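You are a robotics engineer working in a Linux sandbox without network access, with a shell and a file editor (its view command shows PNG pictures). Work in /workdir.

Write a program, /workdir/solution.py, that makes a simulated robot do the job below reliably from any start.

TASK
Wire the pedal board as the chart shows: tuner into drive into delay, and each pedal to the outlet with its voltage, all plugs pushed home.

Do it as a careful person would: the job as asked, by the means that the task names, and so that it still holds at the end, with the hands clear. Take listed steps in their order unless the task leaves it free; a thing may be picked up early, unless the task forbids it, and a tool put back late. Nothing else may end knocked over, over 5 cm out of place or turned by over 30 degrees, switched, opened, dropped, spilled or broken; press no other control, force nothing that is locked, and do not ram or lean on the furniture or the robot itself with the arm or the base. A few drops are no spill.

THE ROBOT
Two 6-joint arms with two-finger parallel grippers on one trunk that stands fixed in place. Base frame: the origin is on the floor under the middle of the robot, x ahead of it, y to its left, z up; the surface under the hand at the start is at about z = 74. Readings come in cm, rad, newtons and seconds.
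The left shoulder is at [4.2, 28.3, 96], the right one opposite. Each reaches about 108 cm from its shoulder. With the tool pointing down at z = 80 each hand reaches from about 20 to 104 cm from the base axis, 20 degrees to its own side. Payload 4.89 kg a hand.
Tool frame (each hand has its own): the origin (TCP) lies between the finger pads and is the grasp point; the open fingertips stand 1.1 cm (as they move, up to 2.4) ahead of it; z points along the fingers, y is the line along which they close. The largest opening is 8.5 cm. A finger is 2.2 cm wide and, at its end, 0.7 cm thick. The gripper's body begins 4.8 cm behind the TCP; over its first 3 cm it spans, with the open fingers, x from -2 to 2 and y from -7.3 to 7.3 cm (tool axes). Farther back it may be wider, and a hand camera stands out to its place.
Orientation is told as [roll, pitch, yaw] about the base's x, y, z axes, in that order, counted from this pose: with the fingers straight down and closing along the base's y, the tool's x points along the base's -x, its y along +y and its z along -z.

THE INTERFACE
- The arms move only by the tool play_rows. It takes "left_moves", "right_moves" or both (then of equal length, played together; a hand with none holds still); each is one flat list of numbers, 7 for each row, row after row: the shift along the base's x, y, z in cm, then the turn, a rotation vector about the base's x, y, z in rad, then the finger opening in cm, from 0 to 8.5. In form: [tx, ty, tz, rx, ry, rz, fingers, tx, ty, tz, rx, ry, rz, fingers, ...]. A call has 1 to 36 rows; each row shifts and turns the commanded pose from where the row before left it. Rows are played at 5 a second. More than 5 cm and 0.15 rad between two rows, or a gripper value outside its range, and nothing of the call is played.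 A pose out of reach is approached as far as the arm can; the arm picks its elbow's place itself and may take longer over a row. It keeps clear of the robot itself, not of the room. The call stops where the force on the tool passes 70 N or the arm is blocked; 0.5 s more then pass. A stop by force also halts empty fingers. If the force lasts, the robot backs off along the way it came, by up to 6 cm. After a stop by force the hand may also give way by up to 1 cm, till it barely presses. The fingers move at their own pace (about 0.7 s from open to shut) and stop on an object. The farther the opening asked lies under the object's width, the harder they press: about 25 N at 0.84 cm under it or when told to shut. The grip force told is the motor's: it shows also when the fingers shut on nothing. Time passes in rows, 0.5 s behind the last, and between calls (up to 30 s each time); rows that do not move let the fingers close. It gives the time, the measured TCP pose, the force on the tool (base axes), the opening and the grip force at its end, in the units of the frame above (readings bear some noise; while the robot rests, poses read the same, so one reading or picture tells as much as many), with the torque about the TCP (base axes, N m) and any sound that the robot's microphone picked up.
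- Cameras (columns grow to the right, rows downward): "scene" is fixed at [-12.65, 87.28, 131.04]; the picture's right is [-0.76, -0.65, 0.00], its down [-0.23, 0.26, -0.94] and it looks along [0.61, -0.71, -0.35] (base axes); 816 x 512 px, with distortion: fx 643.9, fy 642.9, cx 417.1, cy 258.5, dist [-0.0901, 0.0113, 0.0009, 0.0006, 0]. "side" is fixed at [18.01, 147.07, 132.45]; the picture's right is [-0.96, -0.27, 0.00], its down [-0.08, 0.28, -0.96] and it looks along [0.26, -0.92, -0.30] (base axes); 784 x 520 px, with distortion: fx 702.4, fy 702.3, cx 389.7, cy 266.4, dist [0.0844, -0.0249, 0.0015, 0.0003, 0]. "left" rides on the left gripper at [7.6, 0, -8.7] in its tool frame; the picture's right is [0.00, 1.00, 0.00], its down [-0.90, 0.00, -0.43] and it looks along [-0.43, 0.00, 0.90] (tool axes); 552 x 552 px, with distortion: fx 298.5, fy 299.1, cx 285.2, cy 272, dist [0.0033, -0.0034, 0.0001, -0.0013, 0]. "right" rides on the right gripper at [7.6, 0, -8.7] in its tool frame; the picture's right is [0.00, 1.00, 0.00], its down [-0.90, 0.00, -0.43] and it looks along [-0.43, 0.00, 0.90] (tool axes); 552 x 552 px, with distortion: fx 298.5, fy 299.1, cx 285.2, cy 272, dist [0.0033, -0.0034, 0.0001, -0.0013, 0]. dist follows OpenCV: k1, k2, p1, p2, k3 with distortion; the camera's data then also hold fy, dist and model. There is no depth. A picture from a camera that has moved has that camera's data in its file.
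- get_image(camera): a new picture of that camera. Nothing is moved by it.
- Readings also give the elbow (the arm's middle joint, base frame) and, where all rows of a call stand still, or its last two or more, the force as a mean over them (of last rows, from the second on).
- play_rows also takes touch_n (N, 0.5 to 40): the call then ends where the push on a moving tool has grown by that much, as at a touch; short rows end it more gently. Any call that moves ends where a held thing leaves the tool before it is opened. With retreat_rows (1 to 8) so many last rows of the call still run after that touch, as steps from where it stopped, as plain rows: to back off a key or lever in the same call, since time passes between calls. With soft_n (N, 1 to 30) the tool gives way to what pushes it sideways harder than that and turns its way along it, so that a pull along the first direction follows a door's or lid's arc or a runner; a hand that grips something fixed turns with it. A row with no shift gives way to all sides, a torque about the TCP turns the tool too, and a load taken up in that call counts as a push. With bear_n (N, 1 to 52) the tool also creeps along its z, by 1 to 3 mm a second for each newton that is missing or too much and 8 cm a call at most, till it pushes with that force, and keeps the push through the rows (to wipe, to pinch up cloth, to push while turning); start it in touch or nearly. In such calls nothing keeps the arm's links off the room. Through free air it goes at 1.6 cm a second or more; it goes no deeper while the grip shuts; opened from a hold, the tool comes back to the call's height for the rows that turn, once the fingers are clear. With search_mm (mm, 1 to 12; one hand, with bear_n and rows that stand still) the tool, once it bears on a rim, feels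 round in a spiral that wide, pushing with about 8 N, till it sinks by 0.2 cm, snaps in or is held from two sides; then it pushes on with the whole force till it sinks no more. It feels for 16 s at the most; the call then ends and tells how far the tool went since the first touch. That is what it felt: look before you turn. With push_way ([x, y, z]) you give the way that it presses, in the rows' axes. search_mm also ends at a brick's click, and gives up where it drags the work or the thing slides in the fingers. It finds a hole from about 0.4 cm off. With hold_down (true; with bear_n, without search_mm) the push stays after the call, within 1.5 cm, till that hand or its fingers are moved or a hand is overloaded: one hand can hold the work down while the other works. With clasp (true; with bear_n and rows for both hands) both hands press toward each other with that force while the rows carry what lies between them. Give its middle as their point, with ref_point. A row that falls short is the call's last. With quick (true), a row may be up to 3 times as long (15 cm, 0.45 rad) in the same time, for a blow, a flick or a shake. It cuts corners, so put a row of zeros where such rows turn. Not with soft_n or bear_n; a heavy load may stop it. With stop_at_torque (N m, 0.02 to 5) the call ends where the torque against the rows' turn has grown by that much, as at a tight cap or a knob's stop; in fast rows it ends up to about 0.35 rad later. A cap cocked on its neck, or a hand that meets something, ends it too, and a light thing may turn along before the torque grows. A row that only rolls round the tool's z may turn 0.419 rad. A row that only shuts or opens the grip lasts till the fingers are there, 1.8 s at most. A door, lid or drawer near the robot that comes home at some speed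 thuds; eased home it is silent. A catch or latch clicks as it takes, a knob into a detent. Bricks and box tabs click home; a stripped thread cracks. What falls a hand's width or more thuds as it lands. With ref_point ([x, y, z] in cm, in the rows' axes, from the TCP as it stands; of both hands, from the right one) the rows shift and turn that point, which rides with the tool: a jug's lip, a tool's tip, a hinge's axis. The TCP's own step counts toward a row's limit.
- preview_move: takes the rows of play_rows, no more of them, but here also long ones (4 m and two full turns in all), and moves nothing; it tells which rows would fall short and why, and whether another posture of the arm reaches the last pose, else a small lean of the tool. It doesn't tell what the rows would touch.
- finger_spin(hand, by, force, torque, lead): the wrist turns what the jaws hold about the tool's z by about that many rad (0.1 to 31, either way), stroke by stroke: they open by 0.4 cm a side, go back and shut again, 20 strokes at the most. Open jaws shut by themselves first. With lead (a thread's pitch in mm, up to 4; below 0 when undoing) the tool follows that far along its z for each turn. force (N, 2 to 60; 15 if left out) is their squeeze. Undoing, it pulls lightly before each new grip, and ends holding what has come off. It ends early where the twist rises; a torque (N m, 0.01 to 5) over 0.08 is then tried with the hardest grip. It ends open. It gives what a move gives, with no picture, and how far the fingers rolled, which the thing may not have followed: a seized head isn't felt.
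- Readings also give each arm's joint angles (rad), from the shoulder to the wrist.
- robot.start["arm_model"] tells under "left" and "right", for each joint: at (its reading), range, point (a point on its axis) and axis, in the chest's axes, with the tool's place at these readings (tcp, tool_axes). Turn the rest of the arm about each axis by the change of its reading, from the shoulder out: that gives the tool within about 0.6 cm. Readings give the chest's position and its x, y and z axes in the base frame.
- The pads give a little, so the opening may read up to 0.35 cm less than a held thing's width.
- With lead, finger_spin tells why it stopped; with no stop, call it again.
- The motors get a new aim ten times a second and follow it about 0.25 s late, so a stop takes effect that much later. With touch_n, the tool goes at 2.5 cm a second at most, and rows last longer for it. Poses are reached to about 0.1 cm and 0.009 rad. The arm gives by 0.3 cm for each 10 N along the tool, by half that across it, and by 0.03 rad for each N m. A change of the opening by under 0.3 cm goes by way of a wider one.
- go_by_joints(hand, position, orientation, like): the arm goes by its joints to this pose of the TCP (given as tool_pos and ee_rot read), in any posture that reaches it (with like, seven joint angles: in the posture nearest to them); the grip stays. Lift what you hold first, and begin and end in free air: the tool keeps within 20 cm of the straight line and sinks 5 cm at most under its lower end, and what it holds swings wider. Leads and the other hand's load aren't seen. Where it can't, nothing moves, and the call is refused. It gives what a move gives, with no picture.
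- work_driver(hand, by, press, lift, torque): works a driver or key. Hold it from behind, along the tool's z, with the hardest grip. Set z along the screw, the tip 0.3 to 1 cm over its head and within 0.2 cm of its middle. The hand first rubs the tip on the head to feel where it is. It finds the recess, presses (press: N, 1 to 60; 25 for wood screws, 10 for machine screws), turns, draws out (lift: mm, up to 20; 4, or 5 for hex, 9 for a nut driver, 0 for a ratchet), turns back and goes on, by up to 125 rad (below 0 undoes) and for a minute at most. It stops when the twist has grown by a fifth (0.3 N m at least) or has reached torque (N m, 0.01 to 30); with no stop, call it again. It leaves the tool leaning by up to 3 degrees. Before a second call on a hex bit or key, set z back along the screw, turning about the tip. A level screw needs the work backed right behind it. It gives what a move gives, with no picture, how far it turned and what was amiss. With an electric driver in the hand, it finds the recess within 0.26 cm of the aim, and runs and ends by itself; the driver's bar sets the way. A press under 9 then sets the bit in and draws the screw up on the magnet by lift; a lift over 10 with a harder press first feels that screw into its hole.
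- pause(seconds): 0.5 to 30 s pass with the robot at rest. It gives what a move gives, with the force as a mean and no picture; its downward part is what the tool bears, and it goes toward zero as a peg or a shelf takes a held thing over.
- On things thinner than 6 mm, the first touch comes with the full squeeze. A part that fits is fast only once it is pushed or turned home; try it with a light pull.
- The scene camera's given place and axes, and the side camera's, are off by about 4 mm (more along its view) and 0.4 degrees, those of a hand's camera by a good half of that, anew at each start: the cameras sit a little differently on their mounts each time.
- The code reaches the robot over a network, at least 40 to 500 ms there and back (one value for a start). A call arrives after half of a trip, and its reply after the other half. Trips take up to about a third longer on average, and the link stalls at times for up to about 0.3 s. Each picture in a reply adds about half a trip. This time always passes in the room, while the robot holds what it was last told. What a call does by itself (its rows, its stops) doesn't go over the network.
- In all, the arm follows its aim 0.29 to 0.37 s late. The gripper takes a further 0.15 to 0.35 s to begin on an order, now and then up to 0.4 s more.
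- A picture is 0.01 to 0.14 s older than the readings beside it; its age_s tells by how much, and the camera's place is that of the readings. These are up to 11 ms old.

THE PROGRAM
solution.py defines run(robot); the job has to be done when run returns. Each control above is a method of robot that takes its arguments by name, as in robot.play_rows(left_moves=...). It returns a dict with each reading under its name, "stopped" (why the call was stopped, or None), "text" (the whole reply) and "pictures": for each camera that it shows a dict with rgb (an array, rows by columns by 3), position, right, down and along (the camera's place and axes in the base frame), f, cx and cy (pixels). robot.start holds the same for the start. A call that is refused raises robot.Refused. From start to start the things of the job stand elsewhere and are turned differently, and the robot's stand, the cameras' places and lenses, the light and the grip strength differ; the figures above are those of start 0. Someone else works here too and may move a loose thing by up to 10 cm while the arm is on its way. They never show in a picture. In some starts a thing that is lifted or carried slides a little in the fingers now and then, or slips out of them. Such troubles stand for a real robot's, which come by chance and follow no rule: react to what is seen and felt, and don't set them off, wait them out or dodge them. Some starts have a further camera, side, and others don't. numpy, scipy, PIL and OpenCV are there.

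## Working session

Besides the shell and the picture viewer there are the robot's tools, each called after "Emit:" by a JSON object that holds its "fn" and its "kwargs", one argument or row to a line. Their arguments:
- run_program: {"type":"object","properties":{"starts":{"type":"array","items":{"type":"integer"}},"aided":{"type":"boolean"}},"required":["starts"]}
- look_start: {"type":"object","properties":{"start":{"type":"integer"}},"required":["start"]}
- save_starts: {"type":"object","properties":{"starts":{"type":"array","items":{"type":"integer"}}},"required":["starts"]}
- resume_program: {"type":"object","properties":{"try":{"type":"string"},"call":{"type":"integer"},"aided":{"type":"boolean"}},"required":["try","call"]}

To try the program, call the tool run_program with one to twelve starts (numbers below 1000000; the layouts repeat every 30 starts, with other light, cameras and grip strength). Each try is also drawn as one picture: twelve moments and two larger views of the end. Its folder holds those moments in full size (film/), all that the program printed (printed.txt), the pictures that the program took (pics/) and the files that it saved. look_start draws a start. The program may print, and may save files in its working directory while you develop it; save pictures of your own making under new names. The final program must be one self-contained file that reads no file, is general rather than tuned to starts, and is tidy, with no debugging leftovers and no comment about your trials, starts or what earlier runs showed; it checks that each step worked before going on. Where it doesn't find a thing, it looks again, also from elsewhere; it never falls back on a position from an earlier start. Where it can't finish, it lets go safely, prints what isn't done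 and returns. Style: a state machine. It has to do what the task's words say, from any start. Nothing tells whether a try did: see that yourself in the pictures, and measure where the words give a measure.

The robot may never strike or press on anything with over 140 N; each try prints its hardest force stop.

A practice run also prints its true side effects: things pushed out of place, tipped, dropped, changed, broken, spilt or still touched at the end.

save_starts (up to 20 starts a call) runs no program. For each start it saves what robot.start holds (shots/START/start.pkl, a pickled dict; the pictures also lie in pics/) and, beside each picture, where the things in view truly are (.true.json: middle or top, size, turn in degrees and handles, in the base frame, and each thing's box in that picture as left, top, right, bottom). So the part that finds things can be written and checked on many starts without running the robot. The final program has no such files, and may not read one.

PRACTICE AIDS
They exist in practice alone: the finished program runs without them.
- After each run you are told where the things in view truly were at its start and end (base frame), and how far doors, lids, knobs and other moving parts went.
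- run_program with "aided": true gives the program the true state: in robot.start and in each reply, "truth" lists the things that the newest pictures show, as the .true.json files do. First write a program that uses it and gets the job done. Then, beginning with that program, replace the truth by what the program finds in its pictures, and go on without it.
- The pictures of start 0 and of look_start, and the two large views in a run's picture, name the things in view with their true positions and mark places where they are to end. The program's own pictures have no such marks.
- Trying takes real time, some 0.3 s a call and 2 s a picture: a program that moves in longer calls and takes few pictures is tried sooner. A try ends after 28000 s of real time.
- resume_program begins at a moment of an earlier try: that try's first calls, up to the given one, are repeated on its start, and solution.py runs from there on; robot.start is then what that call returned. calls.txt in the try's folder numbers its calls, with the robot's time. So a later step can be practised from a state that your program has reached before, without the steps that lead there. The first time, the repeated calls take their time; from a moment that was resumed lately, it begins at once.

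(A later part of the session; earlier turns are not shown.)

```bash
cd /workdir && sed -n 232,385p dev/parts/d_job.py
```

```text
        top = Pose(self.board.place(np.clip(ahead, -18, -12), across, LAYING[0][1]), self.board.yaw, LAYING[0][2])
        if not self.convey([start, top, *laying]):
            return self.put_back
        for socket in self.lead[1:]:
            self.tows[socket] = 0
        return self.carry

    def carry(self):
        """Bring the plug in line with its socket, and see how it sits in the fingers."""
        arms, hand, shape = self.arms, self.hand, self.choice.plug.shape
        path = [arms.aims[hand].at_height(self.board.table + CARRY_HEIGHT)]
        ahead, across = self.board.local(path[0].position)
        if ahead > -6 and abs(across) > PLATE_HALF_WIDTH - 2:
            path.append(path[0].shifted((-9 - ahead) * heading(self.board.yaw)))
        doubtful = self.seated() and self.choice.sure < 1 and shape is BARREL
        self.doubts[self.lead] += bool(doubtful)
        ready = self.reach(hand, self.choice.socket) > 0.7 and not (doubtful and self.doubts[self.lead] <= MAX_DOUBTS)
        if ready:
            back = 10.5 if shape is BARREL else 14.5
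            path.append(Pose(self.board.place(-back, SOCKETS[self.choice.socket], CARRY_HEIGHT), self.board.yaw))
        if not self.convey(path):
            return self.put_back
        if not (ready and self.holds_plug()):
            return self.set_down
        front = arms.position(hand) - shape.grip * heading(self.board.yaw) - self.drop * UP
        slip, skew = find_slip(arms.look(hand), front, self.board.yaw, shape)
        self.slip = np.clip(slip, -0.5, 0.5)
        return self.insert if max(abs(slip), skew) < SLIP * (1 + self.regrips[self.choice.socket]) else self.regrip

    def insert(self):
        """Feel for the hole with the tip, then push the plug home."""
        arms, hand, socket = self.arms, self.hand, self.choice.socket
        arms.snapped, self.presses[socket] = False, 0
        self.drop += AIM_OFFSETS[self.regrips[socket] % len(AIM_OFFSETS)]
        before = self.at_socket(-1.3)
        if arms.move({hand: [before.at_height(self.board.table + CARRY_HEIGHT), before]}, step=2.0):
            arms.move({hand: [self.at_socket(0.5)]}, step=0.4, rest=2)
            if self.holds_plug() and self.push() < self.choice.plug.shape.entry_force:
                self.push_home()
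                if arms.snapped or self.resists_pull():
                    return self.release
        self.withdraw()
        return self.regrip

    def release(self):
        """Let go of the plug in its socket; it is home if it snapped in."""
        socket = self.choice.socket
        self.ease(0.1)
        self.let_go(self.choice.plug.shape.opening + 0.1)
        if not self.arms.snapped:
            return self.verify
        self.filled[socket] = self.choice.plug.colour
        if self.choice.partner:
            self.centres[self.lead] = (SOCKETS[socket] + self.board.local(self.choice.partner.front)[1]) / 2
        print(f"{socket}: home")
        return self.choose

    def verify(self):
        """Look at a plug that gave no snap. It is home once it was pressed and shows no gap."""
        plug, socket = self.choice.plug, self.choice.socket
        gap = self.gaps([socket], HOME_GAP)[socket]
        if self.presses[socket] and (self.fast if gap is None else gap < HOME_GAP):
            self.filled[socket] = plug.colour
            print(f"{socket}: home")
            return self.choose
        if self.presses[socket] and gap is None or self.tries[self.lead] >= MAX_TRIES:
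            return self.choose
        plug.front = self.board.socket(socket) - max(gap or 0.0, 0.0) * heading(self.board.yaw)
        plug.yaw = self.board.yaw
        return self.press

    def press(self):
        """Grip a plug anew in its socket and push it home; take it out if it is loose or won't go home."""
        socket = self.choice.socket
        self.presses[socket] += 1
        self.tries[self.lead] += 1
        self.fast = self.grip_in_socket() and self.presses[socket] <= MAX_PRESSES and self.resists_pull()
        if self.fast:
            self.push_home()
        elif self.holds_plug():
            self.withdraw()
            return self.regrip
        return self.release

    def unplug(self):
        """Take the seated plug of a tangled power lead out again, to lay the lead out anew."""
        socket = self.seated()
        for name in self.lead[1:]:
            self.tows[name] = self.presses[name] = 0
        self.choice = self.reopen(socket)
        if not (self.grip_in_socket() and self.holds_plug()):
            return self.release
        self.withdraw()
        return self.lay_out

    def put_back(self):
        """A move with a plug was stopped: unless the plug has slipped out, return it to where it lay."""
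        plug = self.choice.plug
        if self.arms.grip(self.hand, 0) > 0.12:
            self.tows[self.choice.socket] = MAX_TOWS
            ahead, across = self.board.local(plug.grip())
            self.lay_down([*self.board.place(min(ahead, -8), across, 0)[:2], plug.yaw])
        self.let_go(plug.shape.opening + 0.4)
        return self.choose

    def regrip(self):
        """The plug sits askew in the fingers or didn't go in: it is to be tried again with a new grip."""
        self.regrips[self.choice.socket] += 1
        return self.set_down

    def set_down(self):
        """Lay the held plug on a free place in front of its socket, to be gripped anew."""
        table, plug, socket = self.choice.table, self.choice.plug, self.choice.socket
        spots = lattice(np.arange(-22.0, -7), SOCKETS[socket] + np.arange(-24.0, 25), [0.0])
        places = self.board.place(spots[:, :1], spots[:, 1:2], 0.0)
        grips = np.column_stack([places[:, :2], np.full(len(places), self.board.yaw)])
        inserter = max(HANDS, key=lambda hand: self.reach(hand, socket))
        room = table.room(plug, table.cable(plug, 15))
        merit = (self.spot_merit(table, room, plug.shape, grips) - self.strain(grips, LEASH)
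                 - 0.08 * np.hypot(spots[:, 0] + 11, spots[:, 1] - SOCKETS[socket])
                 - [9 * (self.arms.slack(inserter, self.over(grip, CARRY_HEIGHT)) < 2) for grip in grips])
        grip = grips[np.argmax(merit)]
        if not (self.convey([self.arms.aims[self.hand].at_height(self.board.table + CARRY_HEIGHT)])
                and self.lay_down(grip)):
            return self.put_back
        self.let_go(plug.shape.opening + 0.4)
        self.centres[self.lead] = (SOCKETS[socket] + self.board.local(grip)[1]) / 2
        return self.choose

    # States: the end ---------------------------------------------------------------------------

    def check(self):
        """Look at all seated plugs once more, and go back to any that may be out or not home."""
        self.arms.popped = False
        gaps = self.gaps(self.filled, np.inf)
        for socket in sorted(gaps, key=lambda socket: gaps[socket] is not None):
            suspect = gaps[socket] is None or gaps[socket] > SUSPECT_GAP or socket in self.tugged
            if suspect and self.rechecks[socket] < MAX_PRESSES:
                self.rechecks[socket] += 1
                self.tugged.discard(socket)
                self.presses[socket] = 0
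                self.lead = next(lead for lead in CHART if socket in lead)
                self.choice = self.reopen(socket)
                return self.verify
        return self.choose if self.next_lead() else self.finish

    def finish(self):
        """Let go of whatever is held, move both hands clear, and tell what isn't done."""
        if self.board:
            if 0.12 < self.arms.width(self.hand) and self.arms.openings[self.hand] == 0:
                self.let_go(2.2)
            self.arms.move({hand: [self.park(hand)] for hand in HANDS}, dict.fromkeys(HANDS, OPEN))
        missing = [name for lead in CHART for name in self.empty(lead)]
        print("Not done: no plug is home in " + ", ".join(missing) + "." if missing else "All ten plugs are home.")
```

```bash
cd /workdir && cat dev/parts/b_leads.py
```

```text
# ---------------------------------------------------------------------------------------------
# The leads
# ---------------------------------------------------------------------------------------------

@dataclass
class Plug:
    """A loose plug: the front of its body, and the way its tip points."""
    colour: str
    front: np.ndarray
    yaw: float
    score: float = 0.0

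    @property
    def shape(self):
        return SHAPES[self.colour]

    def at(self, along):
        return self.front + along * heading(self.yaw)

    def grip(self):
        """Where the fingers take it: x, y and yaw."""
        return np.array([*self.at(self.shape.grip)[:2], self.yaw])

    def distance(self, points):
        """How far points lie from the plug's axis, between its tip and the start of its cable."""
        offset = np.asarray(points)[..., :2] - self.front[:2]
        along = offset @ heading(self.yaw)[:2]
        return np.hypot(along - np.clip(along, self.shape.tail - 1.0, self.shape.pin), offset @ leftward(self.yaw)[:2])

    def towed(self, hold, moves):
        """Its grip after `moves` of a hold on its cable: if the cable is stiff, and if it trails."""
        lever = self.grip()[:2] - hold[:2]
        ends = hold[:2] + moves[:, :2]
        stiff = np.column_stack([laid_out(lever[None], moves + [*hold[:2], 0])[:, 0], moves[:, 2]])
        back = self.grip()[:2] - ends
        shortened = np.minimum(np.linalg.norm(lever) / np.maximum(np.linalg.norm(back, axis=1), 0.1), 1)
        trailing = np.column_stack([ends + shortened[:, None] * back,
                                    wrap(np.arctan2(back[:, 1], back[:, 0]) - np.arctan2(lever[1], lever[0]))])
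        limp = np.clip((np.linalg.norm(lever) - self.shape.grip + self.shape.tail - 2) / 5, 0, 1)
        return [np.column_stack([grips[:, :2], wrap(self.yaw + grips[:, 2])])
                for grips in (stiff + share * limp * (trailing - stiff) for share in (0.4, 1.0))]


# How plugs look from above: the shade, its weight, and where along and across the plug it shows.
LOOKS = {
    BARREL: (("own", 0.6, patch((-2.65, -0.15), (0.0, 0.4))),
             ("coloured", 0.35, patch((-2.65, -0.15), (0.0, 0.4))),
             ("own", 0.25, patch((-0.35, -0.15), (0.0, 0.4))),
             ("own", 0.2, patch((-4.8, -2.9), (0.0, 0.0))),
             ("own", -0.3, patch((-2.65, -0.15), (0.72, 0.92))),
             ("own", -0.35, patch((0.15, 1.35), (0.0, 0.4), 0.3)),
             ("own", -0.2, patch((-4.2, -3.0), (0.55, 0.55))),
             ("out of view", -0.8, patch((-3.5, 1.0), (0.0, 2.0), 0.7))),
    JACK: (("own", 0.45, patch((-4.1, -3.72), (0.0, 0.33), 0.12)),
           ("own", 0.3, patch((-6.4, -4.2), (0.0, 0.1))),
           ("own", -0.6, patch((-3.48, -2.9), (0.0, 0.33), 0.12)),
           ("own", -0.25, patch((-6.0, -4.7), (0.42, 0.62))),
           ("own", -0.2, patch((-4.3, -3.7), (0.65, 0.65))),
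           ("black", -0.3, patch((-3.4, -0.4), (0.0, 0.2))),
           ("steel", 0.3, patch((0.3, 2.7), (0.0, 0.2))),
           ("steel", -0.3, patch((0.3, 2.7), (0.5, 0.7))),
           ("out of view", -0.6, patch((-3.6, -1.0), (0.0, 0.4), 0.4))),
}


def shades_of(rgb, ground):
    """How black, red, blue or steel grey pixels are, against the colour of the table around them."""
    red, _, blue = np.moveaxis((rgb + 4) / (ground + 4.0), -1, 0)
    cool = (blue - red) / (blue + red)
    shades = {"red": ramp(-cool, 0.1, 0.3) * ramp(red, 0.4, 0.6),
              "blue": ramp(cool, 0.17, 0.33) * ramp(blue, 0.3, 0.5)}
    shades["coloured"] = cv2.dilate(np.maximum(shades["red"], shades["blue"]), np.ones((3, 3)))
    shades["black"] = ramp(1 - red + 1.5 * np.clip(cool, 0, 0.13), 0.33, 0.65) * (1 - shades["coloured"])
    shades["steel"] = ramp(cool, 0.01, 0.08) * (1 - np.maximum(shades["coloured"], shades["black"]))
    return shades


class Table:
    """A view laid flat on the table. `filled` gives the colour of the plug in each socket."""

    def __init__(self, view, board, filled, mistakes=()):
        self.view, self.board, self.filled = view, board, filled
        height = view.position[2] - board.table
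        ahead, across = board.local(view.position)
        self.grid = Grid(board.place(0, across, 0.6), board.yaw,
                         (ahead - 0.8 * height, min(ahead + 1.2 * height, PLATE_DEPTH)), (-height, height),
                         height / 360)
        points = self.grid.points
        in_view = view.sees(points)
        self.seen = in_view.copy()
        for level in (0.0, 0.5 * PEDAL_HEIGHT, PEDAL_HEIGHT):
            self.seen &= board.distance(points + (view.position - points) * level / height) > 0
        for name, colour in filled.items():
            shape = SHAPES[colour]
            ends = [self.apparent(board.socket(name) + along * heading(board.yaw)) for along in (0, shape.tail)]
            self.seen &= self.grid.drawn(ends, 1.3 * shape.radius + 0.15) == 0
        rgb = np.clip(view.sample(points), 0, 255)
        usual = np.percentile(rgb[self.seen], 70, axis=0)
        ground = cv2.medianBlur(np.uint8(np.where(self.seen[..., None], rgb, usual)),
                                int(2.5 / self.grid.step) * 2 + 1)
        self.shades = {name: shade * self.seen for name, shade in shades_of(rgb, ground).items()}
        self.shades["out of view"] = np.float32(~in_view)
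        red = cv2.GaussianBlur(np.where(self.seen, rgb[..., 0], ground[..., 0]), (0, 0), 0.05 / self.grid.step) + 4
        disc = cv2.getStructuringElement(cv2.MORPH_ELLIPSE, (int(0.5 / self.grid.step) * 2 + 1,) * 2)
        self.shades["thin"] = ramp(1 - red / cv2.morphologyEx(red, cv2.MORPH_CLOSE, disc), 0.2, 0.45)
        self.loose = {colour: [plug for plug in self.plugs(colour)
                               if all(np.linalg.norm(plug.at(plug.shape.mark) - place) > 1.5 for place in mistakes)]
                      for colour in SHAPES}

    def apparent(self, point):
        """Where on the grid a point above the table shows."""
        ray = point - self.view.position
        return self.view.position + ray * (self.grid.origin[2] - self.view.position[2]) / ray[2]

    def likeness(self, colour, poses):
        """How much the picture looks like a plug with its mark at each of `poses`."""
        shape = SHAPES[colour]
        return sum(weight * self.grid.read(self.shades[colour if shade == "own" else shade],
                                           laid_out(points - [shape.mark, 0], poses)).mean(axis=1)
                   for shade, weight, points in LOOKS[shape])

    def plugs(self, colour):
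        """The loose plugs of one colour, likeliest first."""
        shape = SHAPES[colour]
        stride = int(round(0.25 / self.grid.step))
        thick = cv2.GaussianBlur(self.shades[colour], (0, 0), 0.5 * shape.mark_radius / self.grid.step)
        thick[self.grid.ahead < -TABLE_FRONT] = 0
        spots = self.grid.points[::stride, ::stride][thick[::stride, ::stride] > 0.6][:, :2]
        poses = lattice(np.arange(len(spots)), np.arange(-np.pi, np.pi, np.pi / 16))
        poses = np.column_stack([spots[poses[:, 0].astype(int)], poses[:, 1]])
        scores = self.likeness(colour, poses)
        found = []
        while len(scores) and scores.max() > 0.45:
            plug = self.refined(colour, poses[np.argmax(scores)])
            apart = plug.distance(poses[:, :2]) > 0.7
            apart[np.argmax(scores)] = False
            poses, scores = poses[apart], scores[apart]
            if (plug.score > 0.58 and self.board.distance(plug.at(shape.pin - 0.4)) > 0
                    and all(other.distance(plug.at(shape.mark)) > 0.6 for other in found)):
                found.append(plug)
        return sorted(found, key=lambda plug: -plug.score)

    def refined(self, colour, pose):
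        """The plug that fits best near a pose: the place of its mark (x, y), and its yaw."""
        for size in (0.12, 0.06, 0.03):
            poses = pose + lattice(*[np.arange(-2, 3)] * 3) * size * [1, 1, 0.5]
            scores = self.likeness(colour, poses)
            pose = poses[np.argmax(scores)]
        shape = SHAPES[colour]
        front = np.array([*pose[:2], self.board.table + shape.radius]) - shape.mark * heading(pose[2])
        return Plug(colour, front, wrap(pose[2]), float(scores.max()))

    def evidence(self, colour):
        """How much each place speaks for a cable of this colour running through it, maybe hidden."""
        def blurred(image, size):
            return cv2.GaussianBlur(image, (0, 0), size / self.grid.step)

        own, other = self.shades[colour], self.shades["coloured" if colour == "black" else "black"]
        evidence = np.maximum(ramp(blurred(own, 0.07) - 0.5 * blurred(own, 0.6), 0.0, 0.6),
                              np.maximum(0.6 * other, 0.35 * ~self.seen))
        bare = ndimage.maximum_filter(evidence, int(0.35 / self.grid.step) * 2 + 1) < 0.2
        return np.float32(evidence - 1.5 * bare)

    def strands(self, colour, start, yaw, length):
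        """Follow a cable from `start`, keeping the many likeliest paths: smooth ones, and some with kinks.

        Returns, for each step of the way, the paths' ends (x, y, yaw, bend), their scores and
        the indices of the paths that they continue.
        """
        evidence = self.evidence(colour)
        ends, scores, steps = np.array([[*start[:2], yaw, 0.0]]), np.zeros(1), []
        for _ in range(int(length / TRACE_STEP)):
            ways = np.vstack([lattice(np.arange(len(ends)), [0.0, -0.04, 0.04, -0.12, 0.12], [0.0]),
                              lattice(np.arange(min(len(ends), 250)), [0.0], [-1.2, -0.8, -0.4, 0.4, 0.8, 1.2])])
            parents, change, kink = ways[:, 0].astype(int), ways[:, 1], ways[:, 2]
            bends = ends[parents, 3] + change
            yaws = ends[parents, 2] + bends + kink
            places = ends[parents, :2] + TRACE_STEP * np.column_stack([np.cos(yaws), np.sin(yaws)])
            scores = (scores[parents] + self.grid.read(evidence, places, 0.35)
                      - 12 * change ** 2 - 3 * bends ** 2 - 2.5 * (kink != 0) - 2 * np.abs(kink))
            order = np.argsort(-scores)
            cells = np.round(np.column_stack([places / 0.2, yaws / 0.1, bends / 0.08])).astype(np.int64)
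            _, first = np.unique(cells[order] @ [1 << 36, 1 << 24, 1 << 12, 1], return_index=True)
            keep = order[np.sort(first)[:1500]]
            ends, scores = np.column_stack([places, yaws, bends])[keep], scores[keep]
            steps.append((ends, scores, parents[keep]))
        return steps

    @staticmethod
    def strand(steps, index):
        """The points of the path that ends at `index` of the last of `steps`."""
        points = []
        for ends, _, parents in reversed(steps):
            points.append(ends[index, :3])
            index = parents[index]
        return np.array(points[::-1])

    def cable(self, plug, length):
        """The first stretch of a loose plug's cable, as rows of x, y and yaw."""
        return self.strand(self.strands(plug.colour, plug.at(plug.shape.tail), plug.yaw + np.pi, length), 0)

    def links(self, plug, others):
        """For each of `others`, how well the cable of `plug` runs into it at full length, and that path."""
        shape = plug.shape
        steps = self.strands(plug.colour, plug.at(shape.tail), plug.yaw + np.pi, shape.cable + 6)
        links = [(0.0, None)] * len(others)
        for count, (ends, scores, _) in enumerate(steps, 1):
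            for index, other in enumerate(others):
                arrived = ((np.linalg.norm(ends[:, :2] - other.at(shape.tail)[:2], axis=1) < 0.45)
                           & (np.abs(wrap(ends[:, 2] - other.yaw)) < 0.5))
                fits = arrived * (scores / count - 0.003 * (count * TRACE_STEP - shape.cable) ** 2)
                if fits.max() > links[index][0]:
                    links[index] = (fits.max(), self.strand(steps[:count], np.argmax(fits)))
        return links

    def pairings(self, ends):
        """All ways to pair the ends of leads, each with how well it fits; the best first."""
        if len(ends) < 2:
            return [(0.0, ())]
        fits = np.array([[fit for fit, _ in self.links(end, ends)] for end in ends])
        scores = np.minimum([end.score for end in ends], 0.9)
        worth = np.maximum(fits, fits.T) - 0.5 + 0.5 * (scores[:, None] + scores - 1.8)

        def ways(left):
            if len(left) < 2:
                yield 0.0, ()
                return
            yield from ways(left[1:])
            for other in left[1:]:
                if worth[left[0], other] > 0:
                    for total, pairs in ways([index for index in left[1:] if index != other]):
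                        yield total + worth[left[0], other], ((left[0], other), *pairs)

        return sorted(ways(list(range(len(ends)))), reverse=True)

    def far_end(self, plug):
        """Where the other plug of a lead must lie, by following the cable; with that cable, seen from there."""
        shape = plug.shape
        cable = backwards(self.cable(plug, shape.cable))
        yaw = wrap(cable[0, 2] + np.pi)
        front = np.array([*cable[0, :2], self.board.table + shape.radius]) - shape.tail * heading(yaw)
        return Plug(plug.colour, front, yaw), cable

    def partner(self, socket, spare):
        """The loose plug of the lead that is in `socket`, its cable, and how sure that is.

        `spare` is the number of unused leads of that colour. A plug that doesn't show has no score.
        """
        colour = self.filled[socket]
        shape, yaw = SHAPES[colour], self.board.yaw
        tail = self.apparent(self.board.socket(socket) + shape.tail * heading(yaw))
        seated = Plug(colour, tail - shape.tail * heading(yaw), yaw, 1.0)
        ends = [seated, *self.loose[colour][:7]]
        pairings = self.pairings(ends)
        totals = {}
        for total, pairs in pairings:
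            totals.setdefault(dict(pairs).get(0), total)
        (best, total), *rest = totals.items()
        if best is not None:
            (fit, path), (fit_back, path_back) = self.links(ends[best], [seated]) + self.links(seated, [ends[best]])
            sure = (total - rest[0][1]) / 0.12 + (not spare and ends[best].score > 0.8)
            return ends[best], path if fit > fit_back else backwards(path_back), max(sure, 0.2)
        pairs = pairings[0][1]
        lone = [end for index, end in enumerate(ends)
                if index and index not in sum(pairs, ()) and end.score > (0.8 if shape is BARREL else 0.6)
                and np.linalg.norm(end.at(shape.tail) - tail) < shape.cable]
        if lone and (not spare or len(lone) == 1 and len(pairs) >= spare):
            return lone[0], self.cable(lone[0], shape.cable), 1.0
        plug, cable = self.far_end(seated)
        return plug, cable, 0.1 * np.clip(self.grid.read(self.evidence(colour), cable).mean(), 0, 1)

    def leads(self, colour):
        """The loose leads of one colour as pairs of plugs, the left one first; one of them may not show."""
        plugs = self.loose[colour][:8]
        pairs = self.pairings(plugs)[0][1] if colour == "black" else [(0, 1)][:len(plugs) // 2]
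        leads = [[plugs[index] for index in pair] for pair in pairs]
        leads += [[plug, self.far_end(plug)[0]] for index, plug in enumerate(plugs)
                  if plug.score > 0.75 and index not in sum(pairs, ())]
        return [sorted(lead, key=lambda plug: -self.board.local(plug.front)[1]) for lead in leads]

    def crosser(self, plug):
        """The other loose plug whose cable soonest runs across this one, and that cable."""
        best = (22.0, None, None)
        for other in sum(self.loose.values(), []):
            if other.score > 0.75 and 0.6 < plug.distance(other.at(other.shape.mark)) < best[0]:
                cable = self.cable(other, other.shape.cable - 6)
                across = np.flatnonzero(plug.distance(cable) < plug.shape.radius + 0.3)
                if len(across) and TRACE_STEP * across[0] < best[0]:
                    best = (TRACE_STEP * across[0], other, cable)
        return best[1:]

    def centred(self, colour, cable):
        """A cable known from another view, moved sideways to where this one shows it."""
        offsets = np.arange(-0.8, 0.81, 0.05)
        places = laid_out(lattice([0.0], offsets), cable)
        shade = self.grid.read(cv2.GaussianBlur(self.shades[colour], (0, 0), 0.12 / self.grid.step), places)
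        best = np.argmax(shade - 0.2 * np.abs(offsets), axis=1)
        return np.column_stack([places[np.arange(len(cable)), best], cable[:, 2]])

    def room(self, plug, cable, *known, partner=None, thin=True):
        """How far each place is from anything but this plug, this stretch of its cable and its `partner`.

        Without `thin`, the thin black cables don't count.
        """
        shape, drawn = plug.shape, self.grid.drawn
        ends = [plug, partner] if partner else [plug]
        own = drawn([plug.at(shape.tail)[:2], *cable[:, :2]], shape.cable_radius + 0.4) > 0
        for end in ends:
            own |= drawn([end.at(shape.tail + 0.6), end.at(-0.3)], shape.radius + 0.3) > 0
            own |= drawn([end.front, end.at(shape.pin - 0.2)], shape.pin_radius + 0.35) > 0
        things = (self.shades["thin"] > 0.5) & ~own & thin
        for colour in ("red", "blue"):
            things |= (self.shades[colour] > 0.5) & ~(own & (colour == plug.colour))
        _, labels, stats, _ = cv2.connectedComponentsWithStats(np.uint8(things))
        things &= stats[labels, cv2.CC_STAT_AREA] * self.grid.step ** 2 > 0.15
        for other in [*known, *(other for plugs in self.loose.values() for other in plugs if other.score > 0.75)]:
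            if all(end.distance(other.at(other.shape.mark)) > 0.6 for end in ends):
                things |= drawn([other.at(0.5 - other.shape.body), other.at(-0.5)], other.shape.radius) > 0
                things |= drawn([other.front, other.at(other.shape.pin - 0.2)], other.shape.pin_radius) > 0
        return cv2.distanceTransform(np.uint8(self.seen & ~things), cv2.DIST_L2, 3) * self.grid.step

    def clearance(self, room, poses, opening, shape=None):
        """The room around fingers at `poses`, and around a plug between them; below 0, the overlap."""
        places = [patch((-FINGER_HALF_WIDTH, FINGER_HALF_WIDTH), (0.0, opening / 2 + FINGER_THICKNESS), 0.25)]
        if shape:
            places += [patch((-shape.body - 0.2, 0.0), (0.0, shape.radius + 0.45), 0.3) - [shape.grip, 0],
                       patch((0.0, shape.pin + 0.3), (0.0, shape.pin_radius + 0.5), 0.3) - [shape.grip, 0]]
        rooms = self.grid.read(room, laid_out(np.vstack(places), poses))
        return np.where(self.hand_fits(poses), rooms.min(axis=1) - 2 * np.mean(rooms < 0.05, axis=1), -5.0)

    def hand_fits(self, poses):
        """Whether the wider parts of a hand at table height keep off the pedals and seated plugs."""
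        fits = self.board.distance(laid_out(patch((-1.3, 1.3), (0.0, 4.0), 0.7), poses)).min(axis=1) > 0
        ahead, across = self.board.local(laid_out(patch((-1.3, 1.3), (0.0, 2.6), 0.5), poses))
        for name, colour in self.filled.items():
            shape = SHAPES[colour]
            fits &= ~((ahead > shape.tail) & (np.abs(across - SOCKETS[name]) < shape.radius)).any(axis=1)
        return fits

    def hold(self, colour, cable, room):
        """The first good place (x, y, yaw) along a cable for the fingers to pinch it, or None."""
        holds = np.column_stack([cable[:, :2], wrap(cable[:, 2] + np.pi)])
        holds[:, 2] = np.where(np.abs(holds[:, 2]) < 1.8, holds[:, 2], wrap(holds[:, 2] + np.pi))
        clearance = self.clearance(room, holds, CABLE_OPENING)
        usable = (clearance > -0.2) & (self.grid.read(ndimage.maximum_filter(self.shades[colour], 3), holds) > 0.5)
        merit = np.minimum(clearance, 0.4) + 3 * np.minimum(clearance, 0) - 0.02 * np.arange(len(holds))
        return holds[usable][np.argmax(merit[usable])] if usable.any() else None

    def can_grip(self, plug):
        return abs(plug.yaw) < WRIST_TURN and self.hand_fits(plug.grip()[None])[0]

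    def is_free(self, plug, thin=True):
        """Whether a plug can be gripped and lifted with nothing else in the fingers."""
        room = self.room(plug, self.cable(plug, 5), thin=thin)
        return self.can_grip(plug) and self.clearance(room, plug.grip()[None], plug.shape.opening, plug.shape)[0] > 0.05
```

```bash
cd /workdir && cat dev/parts/a_base.py
```

```text
"""Wire the pedal board: tuner -> drive -> delay, and each pedal to the outlet with its voltage.

The hand cameras find the board and the leads, and follow each cable from plug to plug. A plug is
gripped from above, carried to its socket and pushed until it snaps home; one that lies hemmed in is
first moved to a free place. A power lead is lifted out from among the other cables and laid over
them before it is plugged in. Lengths are in cm, angles in rad, forces in N.
"""
from collections import Counter
from dataclasses import dataclass

import cv2
import numpy as np
from scipy import ndimage, optimize, spatial
from scipy.spatial.transform import Rotation

HANDS = ("left", "right")
SIDE = {"left": 1.0, "right": -1.0}
UP = np.array([0.0, 0.0, 1.0])

# The board: where each socket lies along the row, to the left of the row's middle.
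SOCKETS = {
    "tuner in": 21.9, "tuner 9V": 18.9, "tuner out": 15.9,
    "drive in": 9.7, "drive 18V": 6.7, "drive out": 3.7,
    "supply 9V": -3.1, "supply 12V": -6.1, "supply 18V": -9.1,
    "delay in": -15.9, "delay 12V": -18.9, "delay out": -21.9,
}
SOCKET_HEIGHT = 3.4
PEDAL_HEIGHT = 5.4
PLATE_HALF_WIDTH, PLATE_DEPTH = 26.3, 13.5
TABLE_FRONT = 30.0        # from the sockets to the table's near edge
TABLE_GUESS = 74.0        # the height of the table, until it is measured

# The chart: the colour of each lead and the sockets it joins, left one first.
CHART = (
    ("red", "tuner out", "drive in"),
    ("blue", "drive out", "delay in"),
    ("black", "drive 18V", "supply 18V"),
    ("black", "supply 12V", "delay 12V"),
    ("black", "tuner 9V", "supply 9V"),
)

# The hand.
OPEN, CABLE_OPENING = 8.5, 1.2
FINGER_LENGTH = 2.36      # nearly shut fingertips, ahead of the TCP
FINGER_HALF_WIDTH = 1.1
FINGER_THICKNESS = 0.7
STIFFNESS = 28.0          # N for each cm that the arm is held back
WRIST_TURN = 2.4          # the largest yaw at which a hand is used
WRIST_HEIGHT = 24.2       # first wrist joint over the TCP, fingers down
ARM_LENGTH, WRIST_REACH, WRIST_OFFSET = 81.0, 10.0, 13.4      # the arm's links, for judging its reach


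@dataclass(frozen=True)
class Shape:
    """A kind of plug. Places along it count from the front of its body towards its tip."""
    pin: float
    pin_radius: float
    body: float
    radius: float
    boot: float
    boot_radius: float
    cable: float            # the length of its lead's cable
    cable_radius: float
    grip: float             # where the fingers take it
    mark: float             # the middle of its thickest coloured part
    mark_radius: float
    entry_force: float      # more than this means that its tip has missed the hole

    @property
    def tail(self):
        return -self.body - self.boot

    @property
    def opening(self):
        return 2 * self.radius + 0.75


JACK = Shape(pin=3.0, pin_radius=0.32, body=3.6, radius=0.69, boot=1.0, boot_radius=0.48,
             cable=34.5, cable_radius=0.21, grip=-1.9, mark=-3.95, mark_radius=0.4, entry_force=5.0)
BARREL = Shape(pin=0.95, pin_radius=0.275, body=2.8, radius=0.55, boot=1.05, boot_radius=0.37,
               cable=36.0, cable_radius=0.15, grip=-1.6, mark=-1.4, mark_radius=0.55, entry_force=8.5)
SHAPES = {"red": JACK, "blue": JACK, "black": BARREL}
TRACE_STEP = 0.5          # between the points of a traced cable


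# ---------------------------------------------------------------------------------------------
# Geometry
# ---------------------------------------------------------------------------------------------

def heading(yaw):
    return np.array([np.cos(yaw), np.sin(yaw), 0.0])


def leftward(yaw):
    return np.array([-np.sin(yaw), np.cos(yaw), 0.0])


def wrap(angle):
    return (angle + np.pi) % (2 * np.pi) - np.pi


def turn(yaw, pitch=0.0):
    return Rotation.from_euler("xyz", [0.0, pitch, yaw])


def other_hand(hand):
    return HANDS[1 - HANDS.index(hand)]


def lattice(*spans):
    """All combinations of the values in `spans`, one in each row."""
    return np.stack(np.meshgrid(*spans, indexing="ij"), axis=-1).reshape(-1, len(spans))


def ramp(values, low, high):
    return np.clip((values - low) / (high - low), 0, 1).astype(np.float32)


def patch(along, across, step=0.2):
    """Points (along, across) that fill two ranges; `across` is mirrored to both sides."""
    alongs, acrosses = (np.linspace(*span, int(np.ptp(span) / step + 1.5)) for span in (along, across))
    return np.array([(a, b) for a in alongs for b in np.unique([acrosses, -acrosses])])


def laid_out(points, poses):
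    """The places (x, y) of `points` (along, across) for each of `poses` (x, y, yaw)."""
    cos, sin = np.cos(poses[:, 2:]), np.sin(poses[:, 2:])
    return np.stack([poses[:, :1] + cos * points[:, 0] - sin * points[:, 1],
                     poses[:, 1:2] + sin * points[:, 0] + cos * points[:, 1]], axis=-1)


def backwards(cable):
    return cable[::-1] + [0.0, 0.0, np.pi]


def nearest(line, pose):
    """The index of the point of a line that is nearest to a pose."""
    return np.argmin(np.linalg.norm(line[:, :2] - pose[:2], axis=1))


def peak_offset(three):
    """Where the parabola through three values peaks, counted from the middle one."""
    return 0.5 * (three[0] - three[2]) / min(three[0] - 2 * three[1] + three[2], -1e-9)


# ---------------------------------------------------------------------------------------------
# Cameras
# ---------------------------------------------------------------------------------------------

class View:
    """A hand camera's picture and pose. Its `mount` is the camera's offset from the TCP and a
    small turn of its axes, both in the camera's own frame."""

    OPEN_GRIPPER = np.array([[0, 402], [78, 380], [142, 306], [202, 306], [204, 368], [165, 445],
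                             [195, 458], [375, 458], [405, 445], [366, 368], [368, 306],
                             [428, 306], [492, 380], [552, 402], [552, 552], [0, 552]]) / 552.0

    def __init__(self, picture, tool, mount):
        self.picture, self.tool = picture, tool
        self.rgb = np.ascontiguousarray(picture["rgb"])
        u, _, vt = np.linalg.svd([picture["right"], picture["down"], picture["along"]])
        self.position = tool + mount[:3] @ (u @ vt)
        self.axes = Rotation.from_rotvec(np.array(mount[3:])).as_matrix() @ u @ vt

    @staticmethod
    def given_mount(picture, tool):
        axes = np.array([picture["right"], picture["down"], picture["along"]])
        return np.concatenate([axes @ (picture["position"] - tool), np.zeros(3)])

    def remounted(self, mount):
        return View(self.picture, self.tool, mount)

    def project(self, points):
        local = (np.asarray(points, float) - self.position) @ self.axes.T
        depth = np.maximum(local[..., 2], 1e-3)
        x, y = np.clip(local[..., 0] / depth, -2, 2), np.clip(local[..., 1] / depth, -2, 2)
        k1, k2, p1, p2, k3 = self.picture.get("dist", (0.0,) * 5)
        r2 = x * x + y * y
        radial = 1 + r2 * (k1 + r2 * (k2 + r2 * k3))
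        xd = x * radial + 2 * p1 * x * y + p2 * (r2 + 2 * x * x)
        yd = y * radial + p1 * (r2 + 2 * y * y) + 2 * p2 * x * y
        f = self.picture["f"]
        return np.stack([f * xd + self.picture["cx"],
                         self.picture.get("fy", f) * yd + self.picture["cy"]], axis=-1)

    def sample(self, points, image=None, order=cv2.INTER_CUBIC):
        """The picture's values at a 2-D array of points in the room."""
        pixels = self.project(points).astype(np.float32)
        image = self.rgb if image is None else image
        return cv2.remap(image, pixels[..., 0], pixels[..., 1], order).astype(np.float32)

    def sees(self, points):
        """Which of a 2-D array of points are in the picture and clear of the open gripper."""
        rows, columns = self.rgb.shape[:2]
        mask = np.zeros((rows, columns), np.uint8)
        mask[3:-3, 3:-3] = 1
        cv2.fillPoly(mask, [np.int32(self.OPEN_GRIPPER * [columns, rows])], 0)
        return self.sample(points, mask, cv2.INTER_NEAREST) > 0


class Grid:
    """A level grid of points: rows run along `yaw`, columns to the left of it."""

    def __init__(self, origin, yaw, ahead, across, step):
        self.origin, self.yaw, self.step = np.asarray(origin, float), yaw, step
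        self.ahead = np.arange(ahead[0], ahead[1] + step / 2, step)
        self.across = np.arange(across[0], across[1] + step / 2, step)
        self.points = (self.origin + self.ahead[:, None, None] * heading(yaw)
                       + self.across[None, :, None] * leftward(yaw))

    def cells(self, points):
        """The column and row on this grid of any points of the room."""
        offset = np.asarray(points)[..., :2] - self.origin[:2]
        return np.stack([offset @ leftward(self.yaw)[:2] - self.across[0],
                         offset @ heading(self.yaw)[:2] - self.ahead[0]], axis=-1) / self.step

    def read(self, image, points, outside=0.0):
        """The values of an image on this grid at any points of the room."""
        cells = self.cells(points)
        values = ndimage.map_coordinates(image, cells.reshape(-1, 2).T[::-1], order=1, cval=outside,
                                         output=np.float32)
        return values.reshape(cells.shape[:-1])

    def drawn(self, line, radius):
        """An image on this grid that is 1 within `radius` of a line of points, else 0."""
        image = np.zeros(self.points.shape[:2], np.uint8)
        cv2.polylines(image, [np.int32(np.round(self.cells(line)))], False, 1, max(1, round(2 * radius / self.step)))
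        return np.float32(image)


# ---------------------------------------------------------------------------------------------
# The board
# ---------------------------------------------------------------------------------------------

@dataclass
class Board:
    """The middle of the row of sockets, and the way in which plugs go in."""
    middle: np.ndarray
    yaw: float

    @property
    def table(self):
        return self.middle[2] - SOCKET_HEIGHT

    def socket(self, name):
        return self.middle + SOCKETS[name] * leftward(self.yaw)

    def place(self, ahead, across, height):
        return (self.middle + ahead * heading(self.yaw) + across * leftward(self.yaw)
                + (height - SOCKET_HEIGHT) * UP)

    def local(self, points):
        """How far points lie ahead of the sockets' face and to the left of its middle."""
        offset = np.asarray(points)[..., :2] - self.middle[:2]
        return offset @ heading(self.yaw)[:2], offset @ leftward(self.yaw)[:2]

    def distance(self, points):
        """How far points lie from the board, seen from above."""
        ahead, across = self.local(points)
        return np.hypot(np.maximum(np.maximum(-0.6 - ahead, ahead - PLATE_DEPTH), 0),
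                        np.maximum(np.abs(across) - PLATE_HALF_WIDTH, 0))


def spot_board(views):
    """A rough board from the tops of the purple drive and the green delay, or None."""
    grid = Grid([0, 0, TABLE_GUESS + PEDAL_HEIGHT], 0.0, (35, 115), (-60, 60), 0.25)
    found = {}
    for name in ("drive 18V", "delay 12V"):
        mask = np.zeros(grid.points.shape[:2], bool)
        for view in views:
            red, green, blue = np.moveaxis(view.sample(grid.points), -1, 0) + 10
            if name == "delay 12V":
                coloured = (green > 1.2 * red) & (green > 1.2 * blue)
            else:
                coloured = (red > 1.2 * green) & (blue > 1.1 * green)
            mask |= coloured & view.sees(grid.points)
        cover = cv2.blur(mask.astype(np.float32), (int(9 / grid.step), int(13 / grid.step)))
        found[name] = np.roll(cover, -int(round(SOCKETS[name] / grid.step)), axis=1)
    both = np.sqrt(np.maximum(found["drive 18V"] * found["delay 12V"], 0))
    row, column = np.unravel_index(np.argmax(both), both.shape)
    if both[row, column] < 0.25:
        return None
    return Board(grid.points[row, column] - [4.5, 0, PEDAL_HEIGHT - SOCKET_HEIGHT], 0.0)


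def hole_pattern(radius):
    """How bright an empty socket is at a distance from its middle: a dark hole in a bright ring."""
    return np.clip((radius - 0.33) / 0.1, -1, 1).astype(np.float32)


def match_sockets(view, board):
    """The board, moved to where its row of sockets fits the picture at about its scale, or None."""
    grid = Grid(board.middle, board.yaw, (-9, 9), (-28, 28), 0.06)
    grey = cv2.cvtColor(view.rgb, cv2.COLOR_RGB2GRAY)
    probes = lattice([0.1, 0.22, 0.41, 0.46], np.arange(10) * np.pi / 5)
    greys = np.array([view.sample(grid.points + r * (np.cos(a) * leftward(board.yaw) + np.sin(a) * UP), grey)
                      for r, a in probes])
    pattern = hole_pattern(probes[:, 0]) - hole_pattern(probes[:, 0]).mean()
    likeness = np.tensordot(pattern / pattern.std(), greys, 1) / len(probes) / (greys.std(axis=0) + 1)
    holes = ramp(likeness, 0.55, 0.85) * view.sees(grid.points)
    holes = cv2.GaussianBlur(cv2.dilate(holes, np.ones((7, 7))), (0, 0), 1.5)
    shifts = Grid(board.middle, board.yaw, (-5, 5), (-4.5, 4.5), 0.1).points
    best = (0.0, None)
    for yaw, scale in lattice(board.yaw + np.linspace(-0.16, 0.16, 17), np.linspace(0.92, 1.08, 9)):
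        score = sum(grid.read(holes, view.position + scale * (shifts + across * leftward(yaw) - view.position))
                    for across in SOCKETS.values())
        index = np.unravel_index(np.argmax(score), score.shape)
        if score[index] > best[0]:
            best = (score[index], Board(shifts[index], yaw))
    return best[1] if best[0] > 5.5 else None


def find_hole(view, board, name, reach):
    """The pixel of an empty socket's middle, looked for within `reach` of its place, or None."""
    step, half = 0.025, 21
    span = np.arange(-reach - half * step, reach + (half + 0.5) * step, step)
    middle, side = board.socket(name), leftward(board.yaw)
    points = middle + span[:, None, None] * UP + span[None, :, None] * side
    ray = middle - view.position
    if ray @ heading(board.yaw) < 0.42 * np.linalg.norm(ray):
        return None
    radius = np.hypot(*np.mgrid[-half:half + 1, -half:half + 1]) * step
    score = cv2.matchTemplate(view.sample(points).mean(axis=2), hole_pattern(radius), cv2.TM_CCOEFF_NORMED,
                              mask=(radius < 0.5).astype(np.float32))
    score = np.nan_to_num(score, nan=0.0, posinf=0.0, neginf=0.0)
    row, column = np.unravel_index(np.argmax(score), score.shape)
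    if (score[row, column] < 0.9 or not 0 < min(row, column) <= max(row, column) < len(score) - 1
            or not view.sees(points[row:row + 2 * half, column:column + 2 * half]).all()):
        return None
    height = span[row + half] + step * peak_offset(score[row - 1:row + 2, column])
    across = span[column + half] + step * peak_offset(score[row, column - 1:column + 2])
    return view.project(middle + height * UP + across * side)


def calibrate(shots, board, mounts):
    """Fit the board and both cameras' mounts to the holes in `shots`, pairs of hand and view.

    Returns the board, the mounts and, for each hand, in how many of its views the fit holds.
    """
    def unpack(values):
        return Board(values[:3], values[3]), {"left": values[4:10], "right": values[10:16]}

    def misses(values):
        trial, trial_mounts = unpack(values)
        return [view.remounted(trial_mounts[hand]).project([trial.socket(name) for name in holes])
                - np.array(list(holes.values())) for hand, view, holes in sightings]

    def residuals(values):
        return np.concatenate([miss.ravel() / 0.3 for miss in misses(values)] + [(values - guess) / spread])

    guess = np.concatenate([board.middle[:2], [TABLE_GUESS + SOCKET_HEIGHT, board.yaw],
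                            mounts["left"], mounts["right"]])
    spread = np.concatenate([[2.0, 2.0, 0.5, 0.1], np.tile([0.3] * 3 + [0.004] * 3, 2)])
    values = guess
    for reach in (1.3, 0.9, 0.6, 0.35):
        board, mounts = unpack(values)
        sightings = []
        for hand, view in shots:
            holes = {name: find_hole(view.remounted(mounts[hand]), board, name, reach) for name in SOCKETS}
            holes = {name: pixel for name, pixel in holes.items() if pixel is not None}
            if holes:
                sightings.append((hand, view, holes))
        values = optimize.least_squares(residuals, values, loss="soft_l1", x_scale=spread).x
    good = dict.fromkeys(HANDS, 0)
    for (hand, _, _), miss in zip(sightings, misses(values)):
        good[hand] += int(np.sum(np.linalg.norm(miss, axis=1) < 0.8) >= 2)
    return *unpack(values), good
```

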